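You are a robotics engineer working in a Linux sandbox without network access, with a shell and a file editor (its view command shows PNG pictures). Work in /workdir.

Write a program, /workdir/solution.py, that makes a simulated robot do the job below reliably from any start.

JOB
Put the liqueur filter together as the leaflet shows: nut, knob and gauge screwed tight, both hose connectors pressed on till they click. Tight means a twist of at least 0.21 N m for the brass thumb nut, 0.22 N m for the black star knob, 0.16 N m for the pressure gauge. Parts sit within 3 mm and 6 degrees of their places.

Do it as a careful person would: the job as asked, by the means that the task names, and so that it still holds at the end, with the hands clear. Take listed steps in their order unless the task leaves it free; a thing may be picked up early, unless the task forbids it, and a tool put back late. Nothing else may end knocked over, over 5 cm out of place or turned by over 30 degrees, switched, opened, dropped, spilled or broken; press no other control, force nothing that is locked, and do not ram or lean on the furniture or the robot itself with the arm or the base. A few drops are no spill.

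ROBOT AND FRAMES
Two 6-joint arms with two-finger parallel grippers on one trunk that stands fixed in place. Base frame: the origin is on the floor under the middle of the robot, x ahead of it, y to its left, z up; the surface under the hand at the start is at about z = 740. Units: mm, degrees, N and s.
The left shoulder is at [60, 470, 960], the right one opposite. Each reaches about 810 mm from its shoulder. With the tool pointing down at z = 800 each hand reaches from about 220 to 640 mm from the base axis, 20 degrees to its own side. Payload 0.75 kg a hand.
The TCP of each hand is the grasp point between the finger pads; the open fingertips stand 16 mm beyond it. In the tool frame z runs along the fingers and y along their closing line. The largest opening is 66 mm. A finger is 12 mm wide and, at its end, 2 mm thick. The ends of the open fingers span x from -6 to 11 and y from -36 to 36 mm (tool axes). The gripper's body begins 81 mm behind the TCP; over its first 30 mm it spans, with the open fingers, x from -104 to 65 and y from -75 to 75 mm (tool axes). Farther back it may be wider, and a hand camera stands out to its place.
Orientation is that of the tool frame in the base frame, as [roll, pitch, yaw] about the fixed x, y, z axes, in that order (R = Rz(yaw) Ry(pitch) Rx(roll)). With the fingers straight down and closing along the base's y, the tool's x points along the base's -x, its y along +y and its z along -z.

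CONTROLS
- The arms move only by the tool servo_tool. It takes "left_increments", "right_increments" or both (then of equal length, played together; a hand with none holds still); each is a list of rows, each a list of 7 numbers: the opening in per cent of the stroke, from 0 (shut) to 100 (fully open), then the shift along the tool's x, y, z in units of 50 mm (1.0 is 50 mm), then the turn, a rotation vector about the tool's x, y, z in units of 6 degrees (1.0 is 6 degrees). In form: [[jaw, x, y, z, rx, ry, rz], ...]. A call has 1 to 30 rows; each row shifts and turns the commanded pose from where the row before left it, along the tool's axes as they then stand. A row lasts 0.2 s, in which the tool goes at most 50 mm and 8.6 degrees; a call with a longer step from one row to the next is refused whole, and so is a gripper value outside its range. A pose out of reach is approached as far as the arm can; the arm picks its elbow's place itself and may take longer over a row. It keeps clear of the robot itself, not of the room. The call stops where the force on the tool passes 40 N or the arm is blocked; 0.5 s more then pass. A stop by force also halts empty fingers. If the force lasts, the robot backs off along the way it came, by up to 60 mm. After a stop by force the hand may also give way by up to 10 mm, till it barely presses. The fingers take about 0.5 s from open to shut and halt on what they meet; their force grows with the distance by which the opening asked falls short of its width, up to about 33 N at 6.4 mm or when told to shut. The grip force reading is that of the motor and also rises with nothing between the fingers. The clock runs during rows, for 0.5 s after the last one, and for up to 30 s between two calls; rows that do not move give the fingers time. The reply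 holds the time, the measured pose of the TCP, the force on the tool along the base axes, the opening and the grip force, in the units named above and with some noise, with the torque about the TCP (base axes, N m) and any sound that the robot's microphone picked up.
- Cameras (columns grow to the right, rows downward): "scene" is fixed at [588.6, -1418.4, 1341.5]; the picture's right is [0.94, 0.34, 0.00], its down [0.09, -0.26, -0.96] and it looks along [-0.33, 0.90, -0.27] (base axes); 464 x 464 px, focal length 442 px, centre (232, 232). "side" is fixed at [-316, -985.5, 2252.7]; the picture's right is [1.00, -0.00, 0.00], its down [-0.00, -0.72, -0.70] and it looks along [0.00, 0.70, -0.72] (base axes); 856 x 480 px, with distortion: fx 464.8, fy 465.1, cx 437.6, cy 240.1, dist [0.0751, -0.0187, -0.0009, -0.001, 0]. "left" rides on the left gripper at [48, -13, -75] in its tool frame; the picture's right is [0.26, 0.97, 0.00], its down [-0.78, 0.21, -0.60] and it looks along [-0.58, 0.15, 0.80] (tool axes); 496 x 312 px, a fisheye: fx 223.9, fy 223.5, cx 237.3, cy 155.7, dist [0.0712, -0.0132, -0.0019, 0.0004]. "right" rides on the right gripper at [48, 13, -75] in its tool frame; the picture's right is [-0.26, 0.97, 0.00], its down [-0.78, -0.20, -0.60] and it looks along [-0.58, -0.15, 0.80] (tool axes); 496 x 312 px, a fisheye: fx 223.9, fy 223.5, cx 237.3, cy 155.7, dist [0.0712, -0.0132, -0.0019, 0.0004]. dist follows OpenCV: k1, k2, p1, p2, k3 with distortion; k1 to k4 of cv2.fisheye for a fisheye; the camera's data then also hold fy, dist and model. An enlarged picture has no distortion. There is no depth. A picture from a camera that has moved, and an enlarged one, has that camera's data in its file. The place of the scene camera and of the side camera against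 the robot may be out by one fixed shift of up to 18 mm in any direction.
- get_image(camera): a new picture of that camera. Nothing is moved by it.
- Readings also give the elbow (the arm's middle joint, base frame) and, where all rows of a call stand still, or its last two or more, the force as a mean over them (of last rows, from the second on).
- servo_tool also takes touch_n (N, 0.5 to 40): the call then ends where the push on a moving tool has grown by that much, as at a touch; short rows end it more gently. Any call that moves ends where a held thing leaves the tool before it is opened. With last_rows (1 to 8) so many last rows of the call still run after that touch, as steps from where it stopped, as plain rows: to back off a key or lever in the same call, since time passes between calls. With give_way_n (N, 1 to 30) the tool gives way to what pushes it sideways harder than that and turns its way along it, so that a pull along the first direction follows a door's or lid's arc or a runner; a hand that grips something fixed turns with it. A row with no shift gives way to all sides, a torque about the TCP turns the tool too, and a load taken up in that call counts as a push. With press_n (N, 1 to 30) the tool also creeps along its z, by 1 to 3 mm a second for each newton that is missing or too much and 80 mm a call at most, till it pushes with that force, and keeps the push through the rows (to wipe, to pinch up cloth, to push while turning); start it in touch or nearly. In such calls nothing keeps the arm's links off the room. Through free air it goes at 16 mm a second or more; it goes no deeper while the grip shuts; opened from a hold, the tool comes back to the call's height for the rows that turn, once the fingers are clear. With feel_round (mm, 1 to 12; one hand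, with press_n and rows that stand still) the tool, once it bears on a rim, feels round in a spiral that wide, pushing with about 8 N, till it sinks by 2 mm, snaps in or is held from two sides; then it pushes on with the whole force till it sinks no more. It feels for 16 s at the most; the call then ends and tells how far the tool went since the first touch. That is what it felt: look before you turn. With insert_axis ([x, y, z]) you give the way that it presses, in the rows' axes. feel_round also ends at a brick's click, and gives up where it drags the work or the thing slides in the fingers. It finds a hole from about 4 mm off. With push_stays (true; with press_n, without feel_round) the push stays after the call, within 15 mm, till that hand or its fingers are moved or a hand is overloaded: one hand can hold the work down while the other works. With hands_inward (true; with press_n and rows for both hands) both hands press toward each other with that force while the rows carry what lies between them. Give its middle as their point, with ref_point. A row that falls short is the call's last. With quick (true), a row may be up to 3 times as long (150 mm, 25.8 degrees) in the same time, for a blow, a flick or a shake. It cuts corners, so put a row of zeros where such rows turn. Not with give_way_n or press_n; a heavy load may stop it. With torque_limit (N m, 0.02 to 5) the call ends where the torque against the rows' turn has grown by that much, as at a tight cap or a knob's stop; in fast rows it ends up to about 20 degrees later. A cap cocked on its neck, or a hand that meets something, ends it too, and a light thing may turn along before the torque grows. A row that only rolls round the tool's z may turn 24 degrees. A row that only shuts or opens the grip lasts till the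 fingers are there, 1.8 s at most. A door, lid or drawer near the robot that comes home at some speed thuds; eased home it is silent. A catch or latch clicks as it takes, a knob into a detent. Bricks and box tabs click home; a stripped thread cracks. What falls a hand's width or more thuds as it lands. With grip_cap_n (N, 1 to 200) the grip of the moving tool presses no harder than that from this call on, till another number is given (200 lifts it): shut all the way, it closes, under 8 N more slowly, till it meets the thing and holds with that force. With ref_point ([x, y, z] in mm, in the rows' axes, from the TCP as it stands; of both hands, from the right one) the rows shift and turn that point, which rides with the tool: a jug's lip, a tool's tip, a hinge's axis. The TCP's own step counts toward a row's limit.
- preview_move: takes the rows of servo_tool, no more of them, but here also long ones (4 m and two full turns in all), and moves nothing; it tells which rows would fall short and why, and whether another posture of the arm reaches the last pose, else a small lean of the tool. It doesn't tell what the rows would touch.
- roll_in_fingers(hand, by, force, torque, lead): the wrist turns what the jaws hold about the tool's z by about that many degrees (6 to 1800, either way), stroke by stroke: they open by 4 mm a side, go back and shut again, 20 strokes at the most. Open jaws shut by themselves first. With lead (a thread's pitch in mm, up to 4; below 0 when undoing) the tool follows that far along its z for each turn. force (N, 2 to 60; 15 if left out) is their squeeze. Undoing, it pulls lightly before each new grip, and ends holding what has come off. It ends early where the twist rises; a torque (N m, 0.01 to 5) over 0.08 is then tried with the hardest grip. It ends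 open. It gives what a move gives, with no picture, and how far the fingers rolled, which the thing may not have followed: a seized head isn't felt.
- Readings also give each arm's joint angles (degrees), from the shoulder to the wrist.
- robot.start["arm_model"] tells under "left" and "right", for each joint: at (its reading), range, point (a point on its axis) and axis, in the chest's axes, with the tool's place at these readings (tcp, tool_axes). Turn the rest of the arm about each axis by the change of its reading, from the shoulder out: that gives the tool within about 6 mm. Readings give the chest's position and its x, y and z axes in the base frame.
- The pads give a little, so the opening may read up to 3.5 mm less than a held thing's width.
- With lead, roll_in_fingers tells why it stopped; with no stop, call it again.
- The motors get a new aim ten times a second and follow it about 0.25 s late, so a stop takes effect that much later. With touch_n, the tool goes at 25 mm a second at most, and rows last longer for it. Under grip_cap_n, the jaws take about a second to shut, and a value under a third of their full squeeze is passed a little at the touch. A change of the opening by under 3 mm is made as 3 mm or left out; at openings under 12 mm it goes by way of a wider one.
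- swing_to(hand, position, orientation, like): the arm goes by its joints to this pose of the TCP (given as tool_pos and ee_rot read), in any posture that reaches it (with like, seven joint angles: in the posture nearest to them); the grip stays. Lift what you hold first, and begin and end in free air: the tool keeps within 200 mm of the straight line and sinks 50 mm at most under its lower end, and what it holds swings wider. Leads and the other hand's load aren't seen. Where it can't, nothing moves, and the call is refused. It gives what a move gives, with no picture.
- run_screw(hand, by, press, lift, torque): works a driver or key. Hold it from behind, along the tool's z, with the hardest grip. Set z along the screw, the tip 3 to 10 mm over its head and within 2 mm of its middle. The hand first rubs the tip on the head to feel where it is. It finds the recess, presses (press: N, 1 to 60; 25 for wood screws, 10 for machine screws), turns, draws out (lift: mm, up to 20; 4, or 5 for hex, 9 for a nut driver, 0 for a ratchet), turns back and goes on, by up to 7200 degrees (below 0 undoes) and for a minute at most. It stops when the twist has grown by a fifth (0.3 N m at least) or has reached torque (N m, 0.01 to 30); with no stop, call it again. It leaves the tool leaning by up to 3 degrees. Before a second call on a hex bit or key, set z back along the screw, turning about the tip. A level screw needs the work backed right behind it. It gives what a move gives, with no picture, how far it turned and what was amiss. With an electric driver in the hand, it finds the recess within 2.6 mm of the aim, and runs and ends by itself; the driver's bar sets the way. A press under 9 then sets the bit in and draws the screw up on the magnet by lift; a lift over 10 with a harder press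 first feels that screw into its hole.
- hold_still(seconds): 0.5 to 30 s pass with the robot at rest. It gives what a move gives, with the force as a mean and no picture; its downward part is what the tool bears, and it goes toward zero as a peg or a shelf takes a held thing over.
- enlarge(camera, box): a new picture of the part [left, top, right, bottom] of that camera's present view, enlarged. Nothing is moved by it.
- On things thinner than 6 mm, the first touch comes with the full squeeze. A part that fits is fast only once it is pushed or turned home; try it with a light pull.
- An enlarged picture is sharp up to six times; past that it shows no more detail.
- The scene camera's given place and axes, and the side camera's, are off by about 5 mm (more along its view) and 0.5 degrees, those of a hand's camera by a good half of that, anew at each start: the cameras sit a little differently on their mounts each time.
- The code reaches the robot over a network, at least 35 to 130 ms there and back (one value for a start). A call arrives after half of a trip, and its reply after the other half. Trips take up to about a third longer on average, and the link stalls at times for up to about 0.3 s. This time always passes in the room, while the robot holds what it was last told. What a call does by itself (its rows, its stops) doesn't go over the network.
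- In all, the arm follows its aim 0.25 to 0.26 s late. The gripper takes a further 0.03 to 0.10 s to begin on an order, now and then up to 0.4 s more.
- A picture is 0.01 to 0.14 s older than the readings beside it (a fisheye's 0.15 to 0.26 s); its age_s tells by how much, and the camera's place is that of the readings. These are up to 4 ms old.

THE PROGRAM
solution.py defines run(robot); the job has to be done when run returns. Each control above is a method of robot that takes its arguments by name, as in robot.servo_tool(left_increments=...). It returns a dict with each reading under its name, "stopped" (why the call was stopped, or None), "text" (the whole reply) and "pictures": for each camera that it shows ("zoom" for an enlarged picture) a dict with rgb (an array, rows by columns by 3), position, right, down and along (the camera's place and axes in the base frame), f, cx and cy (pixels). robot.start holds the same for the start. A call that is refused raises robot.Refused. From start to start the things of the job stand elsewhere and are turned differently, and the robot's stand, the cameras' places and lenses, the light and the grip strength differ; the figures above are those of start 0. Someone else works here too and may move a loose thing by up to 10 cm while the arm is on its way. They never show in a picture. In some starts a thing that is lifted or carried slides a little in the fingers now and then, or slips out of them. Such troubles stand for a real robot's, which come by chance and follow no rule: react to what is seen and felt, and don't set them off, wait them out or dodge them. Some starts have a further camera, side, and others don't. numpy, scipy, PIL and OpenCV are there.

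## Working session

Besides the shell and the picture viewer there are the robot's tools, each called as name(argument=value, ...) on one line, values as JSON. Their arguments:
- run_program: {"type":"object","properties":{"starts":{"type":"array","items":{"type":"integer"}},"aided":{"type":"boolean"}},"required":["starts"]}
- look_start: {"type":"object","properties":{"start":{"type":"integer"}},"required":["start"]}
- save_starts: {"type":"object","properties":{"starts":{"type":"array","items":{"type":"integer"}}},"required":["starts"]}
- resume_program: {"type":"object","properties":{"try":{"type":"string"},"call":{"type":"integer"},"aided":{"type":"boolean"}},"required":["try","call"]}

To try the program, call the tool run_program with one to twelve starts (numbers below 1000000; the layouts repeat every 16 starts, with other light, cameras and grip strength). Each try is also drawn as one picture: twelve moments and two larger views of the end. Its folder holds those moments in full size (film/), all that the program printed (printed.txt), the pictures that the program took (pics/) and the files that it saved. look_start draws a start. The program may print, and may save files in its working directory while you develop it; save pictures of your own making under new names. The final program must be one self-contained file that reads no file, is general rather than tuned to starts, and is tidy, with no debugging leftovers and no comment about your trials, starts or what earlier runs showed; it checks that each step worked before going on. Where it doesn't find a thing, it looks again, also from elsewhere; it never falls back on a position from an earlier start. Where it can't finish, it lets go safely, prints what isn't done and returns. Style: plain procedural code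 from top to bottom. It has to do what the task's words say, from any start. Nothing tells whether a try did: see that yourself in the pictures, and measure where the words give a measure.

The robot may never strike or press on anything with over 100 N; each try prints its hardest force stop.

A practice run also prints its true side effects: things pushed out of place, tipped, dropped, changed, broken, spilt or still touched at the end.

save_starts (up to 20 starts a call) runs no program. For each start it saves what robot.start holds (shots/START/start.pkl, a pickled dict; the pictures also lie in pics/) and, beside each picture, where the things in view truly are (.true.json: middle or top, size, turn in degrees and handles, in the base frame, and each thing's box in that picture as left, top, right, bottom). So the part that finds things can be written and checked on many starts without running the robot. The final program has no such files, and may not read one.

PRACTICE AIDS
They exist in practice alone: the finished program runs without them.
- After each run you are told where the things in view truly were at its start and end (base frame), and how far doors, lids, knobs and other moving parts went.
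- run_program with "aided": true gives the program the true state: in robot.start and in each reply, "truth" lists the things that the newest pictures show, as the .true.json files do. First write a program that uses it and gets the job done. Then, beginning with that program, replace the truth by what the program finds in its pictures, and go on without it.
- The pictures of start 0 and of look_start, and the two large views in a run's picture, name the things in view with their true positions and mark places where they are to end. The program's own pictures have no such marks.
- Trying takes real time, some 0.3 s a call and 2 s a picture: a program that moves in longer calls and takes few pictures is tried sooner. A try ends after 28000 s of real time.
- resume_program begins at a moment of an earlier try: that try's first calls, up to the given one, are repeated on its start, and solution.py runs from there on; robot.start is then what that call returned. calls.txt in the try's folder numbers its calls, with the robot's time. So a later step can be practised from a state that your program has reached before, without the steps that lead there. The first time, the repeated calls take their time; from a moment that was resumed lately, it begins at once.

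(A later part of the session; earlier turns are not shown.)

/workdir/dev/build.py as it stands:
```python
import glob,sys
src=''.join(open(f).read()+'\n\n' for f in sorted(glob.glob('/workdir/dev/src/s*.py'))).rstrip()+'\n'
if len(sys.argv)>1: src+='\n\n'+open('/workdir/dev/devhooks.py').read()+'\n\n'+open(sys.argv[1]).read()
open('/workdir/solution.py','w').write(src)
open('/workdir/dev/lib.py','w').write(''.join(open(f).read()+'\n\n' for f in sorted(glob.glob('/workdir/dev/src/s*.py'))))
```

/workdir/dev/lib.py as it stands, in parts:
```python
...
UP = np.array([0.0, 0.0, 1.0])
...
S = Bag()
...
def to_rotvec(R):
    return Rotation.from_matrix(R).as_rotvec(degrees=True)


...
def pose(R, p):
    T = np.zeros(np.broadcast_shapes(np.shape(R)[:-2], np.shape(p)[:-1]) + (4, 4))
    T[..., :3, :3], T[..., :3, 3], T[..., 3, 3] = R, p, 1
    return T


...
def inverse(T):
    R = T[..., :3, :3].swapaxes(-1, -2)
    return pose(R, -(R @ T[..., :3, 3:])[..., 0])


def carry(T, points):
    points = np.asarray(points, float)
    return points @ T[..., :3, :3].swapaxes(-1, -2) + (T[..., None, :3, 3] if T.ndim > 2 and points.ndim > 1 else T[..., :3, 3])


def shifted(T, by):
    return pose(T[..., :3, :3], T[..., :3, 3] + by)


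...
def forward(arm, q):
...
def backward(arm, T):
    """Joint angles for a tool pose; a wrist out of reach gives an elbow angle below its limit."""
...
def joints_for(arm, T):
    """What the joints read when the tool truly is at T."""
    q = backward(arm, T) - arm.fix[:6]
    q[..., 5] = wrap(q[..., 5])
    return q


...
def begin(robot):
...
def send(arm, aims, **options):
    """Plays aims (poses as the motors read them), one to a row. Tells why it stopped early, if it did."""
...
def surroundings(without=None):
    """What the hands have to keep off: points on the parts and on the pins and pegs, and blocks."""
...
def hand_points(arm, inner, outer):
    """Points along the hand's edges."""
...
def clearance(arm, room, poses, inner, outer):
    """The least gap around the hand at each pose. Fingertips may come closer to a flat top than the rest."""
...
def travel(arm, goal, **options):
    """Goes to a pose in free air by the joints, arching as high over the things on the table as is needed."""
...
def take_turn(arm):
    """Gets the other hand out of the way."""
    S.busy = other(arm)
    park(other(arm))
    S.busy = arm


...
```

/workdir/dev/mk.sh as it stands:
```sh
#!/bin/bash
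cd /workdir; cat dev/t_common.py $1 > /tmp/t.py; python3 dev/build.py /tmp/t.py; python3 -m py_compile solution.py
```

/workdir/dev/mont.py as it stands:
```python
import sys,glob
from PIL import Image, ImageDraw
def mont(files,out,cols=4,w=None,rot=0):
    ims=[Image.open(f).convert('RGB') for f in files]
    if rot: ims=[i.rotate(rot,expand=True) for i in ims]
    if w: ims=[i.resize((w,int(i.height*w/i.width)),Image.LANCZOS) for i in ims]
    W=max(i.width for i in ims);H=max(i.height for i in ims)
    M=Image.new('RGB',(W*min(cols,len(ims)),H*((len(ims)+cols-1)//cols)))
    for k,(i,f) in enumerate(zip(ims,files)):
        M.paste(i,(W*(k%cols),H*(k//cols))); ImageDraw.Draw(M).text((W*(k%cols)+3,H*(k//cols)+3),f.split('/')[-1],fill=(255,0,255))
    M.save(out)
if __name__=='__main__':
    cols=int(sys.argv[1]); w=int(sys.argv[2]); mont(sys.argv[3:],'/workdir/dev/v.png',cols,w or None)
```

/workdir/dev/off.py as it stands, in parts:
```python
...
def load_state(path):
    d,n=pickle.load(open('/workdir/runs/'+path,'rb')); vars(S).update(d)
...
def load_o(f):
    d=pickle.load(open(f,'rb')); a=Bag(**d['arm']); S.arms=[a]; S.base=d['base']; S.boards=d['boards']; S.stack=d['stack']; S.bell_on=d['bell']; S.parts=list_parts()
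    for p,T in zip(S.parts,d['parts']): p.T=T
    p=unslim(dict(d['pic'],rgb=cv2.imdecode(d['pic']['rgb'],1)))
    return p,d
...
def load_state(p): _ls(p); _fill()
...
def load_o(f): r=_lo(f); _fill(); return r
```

```bash
cd /workdir; for s in 63 65 66 112 68 74 75; do f=runs/035_start$s/log.txt; for n in $(grep -n "PUT False" $f | cut -d: -f1); do echo "-- $s"; sed -n "$((n-6)),$((n+1))p" $f | sed -E "s/<(put_on|set_on|thread_on|slide_down|feel_for_hole)//g; s/row [0-9]+ \((left|right) hand\)://; s/the force on the tool changed.*/TOUCH/; s/ Tz\S+//; s/'the (left|right) tool went since the first touch'//; s/^ +[0-9]+ [0-9]+s//" | cut -c1-120; done; done
```

```text
-- 63
 l steer<line_up r2 P[ -0.5  -0.  119.8] F[ 1. -1.  0.] w42.5  
 l steer<line_up r2 P[  1.6  -0.8 119.2] F[-1.  3. -0.] w42.5  
 l steer<line_up r2 P[  1.4  -0.  119.1] F[-0.  1.  1.] w42.5  
 l steer<line_up r2 P[ -0.1   0.8 118.2] F[ 1. -2.  1.] w42.5  
 l creep r9 P[  0.    0.6 111.6] F[-0. -0.  2.] w42.5  
 l glide<lower r8 P[ -0.2   0.2 110.9] F[-2.  3. -1.] w42.4  TOUCH
PUT False 110.3 drop 8
TRUE white filter pad [  0.   0. 113.] tilt 17 yaw -10.0 base [348.0, -27.0, 819.0] 178.0
-- 63
 r steer<line_up r2 P[ 64.1 -27.4  56.1] F[-0. -4.  2.] w20.8  
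 r steer<line_up r2 P[ 64.1 -27.4  56.1] F[-1. -4. -0.] w20.8  
 r steer<line_up r2 P[ 64.1 -27.4  56.1] F[-1. -4.  0.] w20.8  
 r creep r23 P[ 64.1 -27.4  56.1] F[-1. -4.  1.] w20.8  
 r feel_for_hole r3 P[ 64.1 -27.4  56.1] F[-0. -4.  1.] w20.8  
 r bear<relax r4 P[ 63.7 -26.9  56. ] F[-0. -1.  0.] w20.8  
PUT False 55.3 drop 0
TRUE blue hose connector [ 65.  -26.7  57.5] tilt 3 yaw 173.0 base [348.0, -27.0, 819.0] 178.0
-- 65
 r creep<line_up r5 P[  1.7   1.2 126.4] F[1. 0. 1.] w41.8  
 r creep<line_up r4 P[  1.3   1.1 119.3] F[ 0. -1.  1.] w41.8  
 r steer<line_up r2 P[ -0.1   1.  118. ] F[1. 0. 0.] w41.8  
 r creep r8 P[  0.4   0.3 110.7] F[0. 0. 1.] w41.8  
 r glide<lower r19 P[  0.2   0.1 107.6] F[-2. -1. -0.] w41.8  TOUCH
 r glide<lower r20 P[  0.1   0.  107.6] F[ 2.  1. -2.] w41.8  TOUCH
PUT False 106.7 drop 8
TRUE brown filter pad [  0.   0. 109.] tilt 12 yaw -100.0 base [426.0, -145.0, 819.0] 33.0
-- 66
 r steer<line_up r2 P[ -1.2   0.5 162.1] F[0. 1. 0.] w36.8  
 r steer<line_up r2 P[  0.8  -1.8 156.6] F[-1. -2. -0.] w36.8  
 r steer<line_up r2 P[  0.4  -1.1 157.6] F[-3. -5. -1.] w36.8  
 r steer<line_up r2 P[  0.   -0.6 159.7] F[-4. -6. -1.] w36.8  
 r creep r9 P[ -2.    2.6 157.5] F[-1. -2.  0.] w36.8  TOUCH
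 r creep r6 P[ -3.7   4.3 157.6] F[2. 3. 5.] w36.8  
PUT False 156.5 drop 3
TRUE black star knob [ -4.9   5.2 158.5] tilt 1 yaw -2.0 base [404.0, 88.0, 819.0] -77.0
-- 112
 l creep<line_up r5 P[ -0.1  -0.1 125.7] F[0. 0. 2.] w42.8  
 l creep<line_up r3 P[ -0.3  -0.2 122.4] F[ 0. -1.  1.] w42.8  
 l creep r12 P[  0.4  -0.4 115.8] F[-0. -1. -1.] w42.8  TOUCH
 l creep r6 P[  0.9  -0.4 116.2] F[-4.  4.  5.] w42.8  
 l feel_for_hole r3 P[  0.7  -0.9 107.4] F[-3.  2.  8.] w42.8  it sank and bears again, or is held from two sides; the c
 l glide<lower r18 P[  0.8  -1.  107.2] F[-1. -0.  2.] w42.8  TOUCH
PUT False 106.4 drop 8
TRUE blue spacer disc [ 0.2 -1.  32. ] tilt 0 yaw -178.0 base [442.0, 110.0, 819.0] -10.0
-- 112
 r glide<lower r12 P[ -0.4  -0.9 121.5] F[-0.  0. -3.] w30.3  
 r steer<line_up r2 P[ -0.5  -0.5 123.2] F[-1. -0. -2.] w30.3  
 r steer<line_up r2 P[ -0.8  -0.4 123.2] F[-0.  0. -2.] w30.3  
 r steer<line_up r2 P[  0.1   0.1 124.1] F[-1. -0. -2.] w30.3  
 r creep r14 P[  2.    2.4 124.6] F[-3. -3.  0.] w30.3  
 r feel_for_hole r3 P[  2.3   2.7 115.6] F[-4. -6.  5.] w30.3  it sank and bears again, or is held from two sides; the c
PUT False 115.5 drop 4
TRUE brass thumb nut [  0.8   1.2 117.5] tilt 5 yaw 166.0 base [443.0, 110.0, 819.0] -10.0
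-- 112
 r steer<line_up r2 P[ -0.8   0.9 170.3] F[-3. -4. -0.] w36.9  
 r creep<line_up r5 P[  1.8   2.1 168. ] F[0. 1. 1.] w36.9  
 r creep<line_up r5 P[  2.1   1.5 160.7] F[1. 2. 1.] w36.9  
 r steer<line_up r2 P[  0.6  -0.4 156.4] F[-2. -4. -0.] w36.9  
 r creep r7 P[  1.2   1.4 155. ] F[-2. -2.  5.] w36.9  
 r feel_for_hole r3 P[  2.9   4.6 152.3] F[-2. -2.  8.] w36.9  it sank and bears again, or is held from two sides; the c
PUT False 152.1 drop 3
TRUE black star knob [  0.6   2.1 154.5] tilt 17 yaw 175.0 base [443.0, 110.0, 819.0] -10.0
-- 68
 r creep<line_up r5 P[64.4 32.6 42.2] F[-0. -0.  0.] w38.2  
 r creep<line_up r3 P[64.2 32.8 39.9] F[-1. -1.  1.] w38.2  
 r steer<line_up r2 P[66.9 30.2 37.2] F[-3. -1. -0.] w38.2  
 r steer<line_up r2 P[66.  32.  37.4] F[-1. -0.  0.] w38.2  
 r creep r9 P[63.7 34.  36.1] F[-1.  0.  1.] w38.2  TOUCH
 r creep r6 P[62.4 34.8 36.4] F[-1. -2.  3.] w38.2  
PUT False 36.4 drop 2
TRUE pressure gauge [61.7 34.9 37. ] tilt 1 yaw 75.0 base [437.0, -40.0, 819.0] -98.0
-- 74
 r steer<line_up r2 P[ 1.   2.2 63.5] F[ 2.  1. -3.] w27.4  
 r creep r9 P[-1.8 -2.6 64.2] F[ 2.  4. -1.] w27.4  
 r feel_for_hole r3 P[-7.9 -9.2 29.8] F[ 1. -1.  6.] w27.0  {: [-0.9, -0.1, -1.0]}
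 r bear<relax r7 P[-7.4 -9.  29.8] F[ 0. -6.  2.] w27.0  
 r bear<relax r7 P[-7.4 -8.7 29.7] F[-1. -2.  2.] w27.0  
 r bear<relax r5 P[-7.5 -8.7 29.9] F[ 1.  1. -1.] w27.0  
PUT False 29.4 drop 0
TRUE clear filter bell [-1.  -1.  34.5] tilt 1 yaw -13.0 base [471.0, 82.0, 819.0] 178.0
-- 74
 r glide<lower r24 P[-1.2 -0.8 72.9] F[1. 1. 0.] w27.0  
 r steer<line_up r2 P[ 0.6  1.6 67.7] F[ 2.  3. -0.] w27.0  
 r creep<line_up r3 P[ 0.5  1.4 67.6] F[ 0. -0. -0.] w27.0  
 r creep<line_up r3 P[ 0.4  1.3 64.5] F[1. 1. 1.] w27.0  
 r creep r10 P[-2.9 -2.6 61.6] F[1. 2. 2.] w27.0  
 r feel_for_hole r3 P[-6.4 -7.2 59.7] F[3. 4. 7.] w26.6  it sank and bears again, or is held from two sides; the command
PUT False 59.3 drop 0
TRUE clear filter bell [ 0.  -1.  62.5] tilt 3 yaw -16.0 base [471.0, 82.0, 819.0] 179.0
-- 74
 r steer<line_up r2 P[ 0.  -1.6 65.4] F[1. 1. 0.] w26.6  
 r steer<line_up r2 P[-0.  -1.2 65.3] F[ 0. -0. -2.] w26.6  
 r steer<line_up r2 P[-0.7  1.6 64.2] F[-1. -3. -0.] w26.6  
 r creep r9 P[-4.3 -1.1 60.6] F[2. 1. 1.] w26.6  
 r feel_for_hole r3 P[-9.4 -4.7 31.8] F[1. 1. 7.] w26.6  {: [0.8, 0.4, -0.9]}
 r bear<relax r7 P[-6.9 -4.8 32.3] F[-0. -2. -1.] w26.6  
PUT False 31.4 drop 0
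TRUE clear filter bell [ 0.  -1.  34.5] tilt 1 yaw -28.0 base [471.0, 82.0, 819.0] 179.0
-- 75
 l creep<line_up r5 P[ -1.6   1.  130.9] F[-1.  1.  2.] w42.0  
 l creep<line_up r5 P[ -1.6   0.9 125.8] F[-0.  0.  1.] w42.0  
 l creep<line_up r4 P[ -1.6   1.1 120.8] F[ 0. -0.  1.] w42.0  
 l steer<line_up r2 P[ -0.2  -0.1 118.1] F[ 0. -0.  1.] w42.0  
 l creep r9 P[ -0.3   0.2 109.6] F[-0.  1.  2.] w42.0  
 l glide<lower r20 P[ -0.6   0.  110.8] F[-1.  1. -1.] w42.0  TOUCH
PUT False 110.5 drop 8
TRUE brown filter pad [ -0.   0. 112.] tilt 15 yaw -142.0 base [456.0, -16.0, 819.0] 174.0
```

```bash
cd /workdir; f=runs/035_start63/log.txt; n=$(grep -n "PUT False 55" $f | cut -d: -f1); grep "PLAN blue hose" $f; sed -n "$((n-20)),$((n+22))p" $f | sed -E "s/<(put_on|set_on|thread_on|slide_down|feel_for_hole)//g; s/row [0-9]+ \((left|right) hand\)://; s/the force on the tool changed.*/TOUCH/; s/'the (left|right) tool went since the first touch'//" | cut -c1-150; ls runs/035_start63 | grep -v "^o[0-9]"|tr '\n' ' '
```

```text
PLAN blue hose connector right lean 45.0 z11.0 open 42 cost 7.1 stop None
  1085 1542s r travel<hover r28 P[ 65.5 -56.3  82.7] F[-0. -5.  1.] Tz-0.03 w20.8  
BASE (array([353.6, -32.2, 740.8]), np.float64(176.8), array([0., 0.])) ([348.0, -27.0, 819.0], 178.0)
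  1087 1543s r travel<hover r4 P[ 66.7 -25.3  58.5] F[ 0.  5. -2.] Tz-0.01 w20.8  
HAND True m0.36 s0.73 G[-7.3 -0.4  3.2] ax[-0.72  0.   -0.69] err[ 7.5 -3.6 -1.1] tilt 2.0/4 true on base [ 66.9 -24.7  82. ]
  1089 1544s r glide<line_up r5 P[ 64.  -27.4  56.1] F[ 0. -5.  1.] Tz0.04 w20.8  
  1090 1545s r glide<line_up r3 P[ 64.  -27.4  56.1] F[-1. -4.  1.] Tz0.05 w20.8  
  1091 1546s r steer<line_up r2 P[ 64.  -27.4  56.1] F[ 0. -5.  1.] Tz0.02 w20.8  
  1092 1547s r steer<line_up r2 P[ 64.  -27.4  56.1] F[-0. -5.  0.] Tz0.03 w20.8  
  1093 1549s r creep<line_up r5 P[ 64.  -27.4  56.1] F[-0. -4.  0.] Tz0.05 w20.8  
  1094 1550s r creep<line_up r5 P[ 64.  -27.4  56.1] F[-1. -4.  0.] Tz0.00 w20.8  
  1095 1552s r creep<line_up r5 P[ 64.  -27.4  56.1] F[ 0. -3.  1.] Tz0.02 w20.8  
  1096 1554s r creep<line_up r5 P[ 64.1 -27.4  56.1] F[-0. -4.  0.] Tz0.04 w20.8  
  1097 1555s r creep<line_up r5 P[ 64.1 -27.4  56.1] F[-1. -3.  1.] Tz-0.01 w20.8  
  1098 1556s r steer<line_up r2 P[ 64.1 -27.4  56.1] F[-1. -4.  0.] Tz-0.01 w20.8  
  1099 1557s r steer<line_up r2 P[ 64.1 -27.4  56.1] F[-0. -4.  2.] Tz0.02 w20.8  
  1100 1558s r steer<line_up r2 P[ 64.1 -27.4  56.1] F[-1. -4. -0.] Tz0.01 w20.8  
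  1101 1559s r steer<line_up r2 P[ 64.1 -27.4  56.1] F[-1. -4.  0.] Tz0.05 w20.8  
  1102 1564s r creep r23 P[ 64.1 -27.4  56.1] F[-1. -4.  1.] Tz0.06 w20.8  
  1103 1577s r feel_for_hole r3 P[ 64.1 -27.4  56.1] F[-0. -4.  1.] Tz0.01 w20.8  
  1104 1578s r bear<relax r4 P[ 63.7 -26.9  56. ] F[-0. -1.  0.] Tz0.02 w20.8  
PUT False 55.3 drop 0
TRUE blue hose connector [ 65.  -26.7  57.5] tilt 3 yaw 173.0 base [348.0, -27.0, 819.0] 178.0
  1106 1580s r glide<rise r3 P[ 64.3 -24.1  56.2] F[ 0.  1. -1.] Tz-0.00 w20.8  
  1108 1582s r travel<hover r5 P[ 69.  -56.4  85.7] F[-1. -5.  1.] Tz0.06 w20.8  
BASE (array([353.7, -32. , 740.9]), np.float64(176.8), array([0.  , 0.01])) ([348.0, -27.0, 819.0], 178.0)
  1110 1583s r travel<hover r4 P[ 65.8 -27.2  58.4] F[ 1.  5. -2.] Tz-0.03 w20.8  
HAND True m0.35 s0.71 G[-7.3 -0.3  3.2] ax[-0.72 -0.   -0.69] err[ 7.4 -4.2 -1.2] tilt 0.5/2 true on base [ 67.  -27.7  82. ]
  1112 1584s r glide<line_up r5 P[ 65.4 -28.8  57.1] F[-0. -4.  1.] Tz-0.03 w20.8  
  1113 1585s r glide<line_up r3 P[ 65.3 -28.9  56.6] F[-1. -4.  0.] Tz0.00 w20.8  
  1114 1587s r creep<line_up r5 P[ 65.3 -28.9  56.6] F[-0. -4.  1.] Tz-0.03 w20.8  
  1115 1588s r creep<line_up r5 P[ 65.3 -28.9  56.6] F[-1. -3.  0.] Tz0.03 w20.8  
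  1116 1590s r creep<line_up r5 P[ 65.3 -28.9  56.6] F[-1. -3.  1.] Tz0.03 w20.8  
  1117 1592s r creep<line_up r5 P[ 65.  -29.3  55.5] F[-0. -3.  1.] Tz0.02 w20.8  
  1118 1593s r creep<line_up r5 P[ 65.  -29.   52.1] F[-1. -3.  1.] Tz-0.02 w20.8  
  1119 1594s r steer<line_up r2 P[ 64.9 -29.7  52. ] F[-0. -1.  0.] Tz-0.03 w20.8  
  1120 1595s r steer<line_up r2 P[ 64.9 -28.9  51.6] F[-1. -4.  1.] Tz-0.03 w20.8  
  1121 1596s r steer<line_up r2 P[ 64.9 -28.9  51.6] F[-1. -4.  1.] Tz-0.04 w20.8  
  1122 1597s r steer<line_up r2 P[ 64.9 -28.9  51.6] F[ 0. -4.  1.] Tz-0.06 w20.8  
  1123 1602s r creep r20 P[ 65.2 -28.1  42.6] F[ 0. -4.  1.] Tz-0.02 w20.8  
  1124 1620s r feel_for_hole r3 P[ 64.4 -27.3  29.1] F[-3. -1.  9.] Tz-0.05 w20.8  {: [-0.5, -0.5, -3.9]}
  1125 1622s r bear<relax r6 P[ 64.5 -27.3  29. ] F[-3. -2.  6.] Tz-0.02 w20.8  
  1126 1623s r bear<relax r5 P[ 64.5 -27.3  29. ] F[-3. -2.  5.] Tz-0.04 w20.8  
  1127 1624s r bear<relax r5 P[ 64.5 -27.3  29. ] F[-2. -1.  4.] Tz-0.02 w20.8  
calls.txt film.png log.txt printed.txt solution.py state_0.pkl state_1.pkl state_10.pkl state_11.pkl state_12.pkl state_13.pkl state_14.pkl state_2.pkl state_3.pkl state_4.pkl state_5.pkl state_6.pkl state_7.pkl state_8.pkl state_9.pkl state_on0.pkl state_on1.pkl state_on10.pkl state_on11.pkl state_on12.pkl state_on13.pkl state_on2.pkl state_on3.pkl state_on4.pkl state_on5.pkl state_on6.pkl state_on7.pkl state_on8.pkl state_on9.pkl 
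```

```bash
cd /workdir/dev; cat > m7.py <<'E'
from off import *
load_state('035_start63/state_13.pkl'); back=S.back; arms=S.arms
p,d=load_o('../runs/035_start63/o1088_hand.p'); a=S.arms[0]
print(p.tool,p.q,a.fix[:6]); T=forward(a,p.q); print('read',T)
for dz in (0,-3,-20,-32):
    P=shifted(p.tool,dz*UP); print(dz,joints_for(a,P),clearance(a,surroundings(S.parts[13]),P[None],21,21), carry(P,[[0,0,-200],[53,14,-82],[-105,0,-110],[0,75,-90],[0,-75,-90]]).round().tolist())
E
python3 m7.py; grep -rhoE "fell short[^\"]{0,200}" ../runs/00*/log.txt ../runs/00*/printed.txt | sort | uniq -c | sort -rn | head -5
```

```text
[[ -0.68   0.3    0.66 282.12]
 [  0.22   0.95  -0.21  -0.85]
 [ -0.7    0.    -0.72 818.07]
 [  0.     0.     0.     1.  ]] [ 81.96  48.11  73.31 -49.1   72.37 117.85] [-1.9  -0.36  0.18  2.99  0.55 -0.05]
read [[ -0.67   0.24   0.7  273.48]
 [  0.17   0.97  -0.17  10.92]
 [ -0.72   0.01  -0.69 821.31]
 [  0.     0.     0.     1.  ]]
0 [ 81.96  48.11  73.31 -49.1   72.37 117.85] [8.4] [[150.0, 41.0, 962.0], [196.0, 41.0, 840.0], [281.0, -1.0, 970.0], [245.0, 89.0, 883.0], [200.0, -53.0, 883.0]]
-3 [ 81.96  48.44  73.31 -49.17  72.14 118.1 ] [8.4] [[150.0, 41.0, 959.0], [196.0, 41.0, 837.0], [281.0, -1.0, 967.0], [245.0, 89.0, 880.0], [200.0, -53.0, 880.0]]
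-20 [ 81.96  50.38  73.2  -49.6   70.89 119.48] [6.13] [[150.0, 41.0, 942.0], [196.0, 41.0, 820.0], [281.0, -1.0, 950.0], [245.0, 89.0, 863.0], [200.0, -53.0, 863.0]]
-32 [ 81.96  51.8   72.99 -49.91  70.06 120.42] [3.4] [[150.0, 41.0, 930.0], [196.0, 41.0, 808.0], [281.0, -1.0, 938.0], [245.0, 89.0, 851.0], [200.0, -53.0, 851.0]]
```

```bash
cd /workdir; cat > dev/t_j.py <<'E'
def run(robot):
    globals()['begin']=_begin
    begin(robot)
    arm=S.arms[1]; take_turn(arm)
    R0=np.array([[-0.67,0.24,0.7],[0.17,0.97,-0.17],[-0.72,0.01,-0.69]]); u,_,vt=np.linalg.svd(R0); R0=u@vt
    out=[]
    def rows(T0,Ts):
        r=[]
        for T in Ts:
            s=inverse(T0)@T; r.append([float(v) for v in (32,*(s[:3,3]/50),*(to_rotvec(s[:3,:3])/6))]); T0=T
        return r
    arm.jaw=21
    travel(arm,pose(R0,[273,11,860]))
    r=robot.preview_move(right_increments=rows(arm.aim,[pose(R0,[273,11,z]) for z in range(855,780,-5)])); log(r['text'],{k:v for k,v in r.items() if k!='text'})
    for k in range(3):
        send(arm,[shifted(arm.aim,-5*UP*(j+1)) for j in range(5)]); log(S.reply['text'][:700],S.reply['stopped'],arm.aim[:3,3],arm.read[:3,3])
    send(arm,[shifted(arm.aim,15*UP*(j+1)) for j in range(5)]); log(S.reply['stopped'],arm.aim[:3,3],arm.read[:3,3])
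E
dev/mk.sh dev/t_j.py
```

```text
(no output)
```

run_program(starts=[131], aided=true)

```text
start 131: the program ran to its end; ended at 11 s after 7 calls; force stops 0; side effects: none; picture: runs/036_start131/film.png
truly, at the start (base frame, mm): filter base middle [469.0, -63.0, 819.0], turned 11.0 degrees; red seal ring middle [446.0, 215.0, 753.0], turned -90.0 degrees; blue spacer disc middle [534.0, 373.0, 745.0], turned 60.0 degrees; brown filter pad middle [535.0, 97.0, 754.0], turned -1.0 degrees; blue spacer disc middle [631.0, 108.0, 754.0], turned -132.0 degrees; yellow filter pad middle [610.0, 215.0, 754.0], turned -90.0 degrees; blue spacer disc middle [528.0, 215.0, 754.0], turned -90.0 degrees; white filter pad middle [520.0, 295.0, 754.0], turned 33.0 degrees; blue spacer disc middle [449.0, 117.0, 754.0], turned -102.0 degrees; clear filter bell middle [599.0, -240.0, 804.0], turned -89.0 degrees; brass thumb nut middle [498.0, -234.0, 755.0], turned 51.0 degrees; black star knob middle [529.0, -354.0, 759.0], turned -107.0 degrees; pressure gauge middle [601.0, -320.0, 765.0], turned -89.0 degrees; red hose connector middle [401.0, -289.0, 760.0], turned 53.0 degrees; blue hose connector middle [407.0, -339.0, 760.0], turned -41.0 degrees; disc board middle [528.0, 215.0, 744.0], turned -90.0 degrees
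truly, at the end (base frame, mm): filter base middle [469.0, -63.0, 819.0], turned 11.0 degrees; red seal ring middle [446.0, 215.0, 753.0], turned -90.0 degrees; blue spacer disc middle [534.0, 373.0, 745.0], turned 60.0 degrees; brown filter pad middle [535.0, 97.0, 754.0], turned -1.0 degrees; blue spacer disc middle [631.0, 108.0, 754.0], turned -132.0 degrees; yellow filter pad middle [610.0, 215.0, 754.0], turned -90.0 degrees; blue spacer disc middle [528.0, 215.0, 754.0], turned -90.0 degrees; white filter pad middle [520.0, 295.0, 754.0], turned 33.0 degrees; blue spacer disc middle [449.0, 117.0, 754.0], turned -102.0 degrees; clear filter bell middle [599.0, -240.0, 804.0], turned -89.0 degrees; brass thumb nut middle [498.0, -234.0, 755.0], turned 51.0 degrees; black star knob middle [529.0, -354.0, 759.0], turned -107.0 degrees; pressure gauge middle [601.0, -320.0, 765.0], turned -89.0 degrees; red hose connector middle [401.0, -289.0, 760.0], turned 53.0 degrees; blue hose connector middle [407.0, -339.0, 760.0], turned -41.0 degrees; disc board middle [528.0, 215.0, 744.0], turned -90.0 degrees
```

```bash
cd /workdir; cat $(ls -d runs/* | tail -1)/log.txt | cut -c1-900
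```

```text
right hand would fall short: row 10, 11, 12, 13, 15 (row 10: the arm would meet the robot's body; short by 4.0 mm and 0.0 degrees; no clear posture reaches the last pose from here; it does with the tool turned by [-4.0, 12.0, -7.0] degrees about the base axes) {'stopped': None, 'right hand would fall short': "row 10, 11, 12, 13, 15 (row 10: the arm would meet the robot's body; short by 4.0 mm and 0.0 degrees; no clear posture reaches the last pose from here; it does with the tool turned by [-4.0, 12.0, -7.0] degrees about the base axes)", 'truth': [{'name': 'filter base', 'centre': [469.0, -63.0, 819.0], 'size': [180.0, 115.0, 158.0], 'yaw': 11.0, 'tilt': 0, 'foot_top_z': [740.0, 898.0]}, {'name': 'red seal ring', 'centre': [446.0, 215.0, 753.0], 'size': [60.0, 60.0, 8.0], 'yaw': -90.0, 'tilt': 0, 'foot_top_z': [749.0, 757.0]}, {'name': 'blue spacer disc', 'centre': [534.0, 373.0, 745.0]
t: 7.2
left_tool_pos: [288.3, 498.6, 1009.2]
left_ee_rot: [-178.7, 5.2, -179.9]
left_force: [1.5, -0.7, 1.0]
left_wrist_torque: [0.0, 0.06, 0.05]
left_width: 66.0
left_gripper_force: 0.0
left_joint angles: [-8.9, -27.1, 0.0, 125.9, 2.1, 76.3, -9.4]
left_elbow: [-22.9, 456.9, 1254.0]
right_tool_pos: [273.6, 11.7, 833.4]
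right_ee_rot: [-179.9, 46.3, 166.2]
right_force: [-0.6, -2.8, 0.3]
right_wrist_torque: [-0.07, 0.05, -0.05]
right_width: 21.6
right_gripper_force: 0.1
right_joint angles: [81.9, 47.3, 0.0, 72.4, -48.5, 73.9, 115.7]
right_elbow: [97.1, -211.9, 1120.1]
right joints allow a turn about the tool's z of: [50.0, -150.0]
chest position: [-0.1, -0.1, 959.9]
chest axes: [[1.0, 0.0, 0.0] None [271.09  13.09 831.1 ] [273.6  11.7 833.4]
t: 8.6
left_tool_pos: [288.3, 498.6, 1009.2]
left_ee_rot: [-178.7, 5.2, -179.9]
left_force: [2.1, 0.5, 0.8]
left_wrist_torque: [0.0, 0.05, 0.02]
left_width: 66.0
left_gripper_force: 0.0
left_joint angles: [-8.9, -27.1, 0.0, 125.9, 2.1, 76.3, -9.4]
left_elbow: [-22.9, 456.9, 1254.0]
right_tool_pos: [274.2, 12.6, 820.4]
right_ee_rot: [179.9, 46.5, 166.2]
right_force: [-0.3, -5.4, 4.0]
right_wrist_torque: [0.06, 0.28, 0.14]
right_width: 21.6
right_gripper_force: 0.1
right_joint angles: [81.9, 48.9, 0.0, 72.2, -49.0, 72.9, 116.9]
right_elbow: [96.9, -208.1, 1112.9]
right hand out of reach, approached as far as the arm can: row 4 (row 4: the arm would meet the robot's body; short by 4.0 mm and 0. None [271.09  13.09 806.1 ] [274.2  12.6 820.4]
t: 9.4
left_tool_pos: [288.3, 498.6, 1009.2]
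left_ee_rot: [-178.7, 5.2, -179.9]
left_force: [1.9, -0.5, 0.5]
left_wrist_torque: [0.02, 0.07, -0.02]
left_width: 66.0
left_gripper_force: 0.1
left_joint angles: [-8.9, -27.1, 0.0, 125.9, 2.1, 76.3, -9.4]
left_elbow: [-22.9, 456.9, 1254.0]
right_tool_pos: [274.2, 12.7, 820.3]
right_ee_rot: [179.9, 46.5, 166.1]
right_force: [-0.7, -4.0, 4.3]
right_wrist_torque: [0.09, 0.28, 0.13]
right_width: 21.6
right_gripper_force: 0.1
right_joint angles: [81.9, 48.9, 0.0, 72.2, -49.0, 72.9, 116.9]
right_elbow: [96.8, -207.8, 1111.9]
right hand out of reach, approached as far as the arm can: row 1 (row 1: the arm would meet the robot's body; short by 6.0 mm and None [271.09  13.09 781.1 ] [274.2  12.7 820.3]
None [271.09  13.09 856.1 ] [273.4  10.4 878.1]
```

```bash
cd /workdir/dev; cat > m7.py <<'E'
from off import *
load_state('035_start131/state_0.pkl'); a=S.arms[1]
T=pose(Rotation.from_euler('xyz',[179.9,46.5,166.1],degrees=True).as_matrix(),[274.2,12.7,820.3]); q=backward(a,T); P=forward(a,q+a.fix[:6]); print(a.fix[:6])
print(carry(P,[53,14.5,-82]),carry(T,[53,14.5,-82]), carry(P,hand_points(a,21,21))[:,0].min())
E
python3 m7.py; python3 mont.py 2 640 ../start0/pics/000_side.png ../start0/pics/000_scene.png
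```

```text
[ 0.92  0.09 -0.16 -0.55 -2.7   3.66]
[176.52  60.93 838.97] [184.48  49.69 838.32] 71.99159899288406
```

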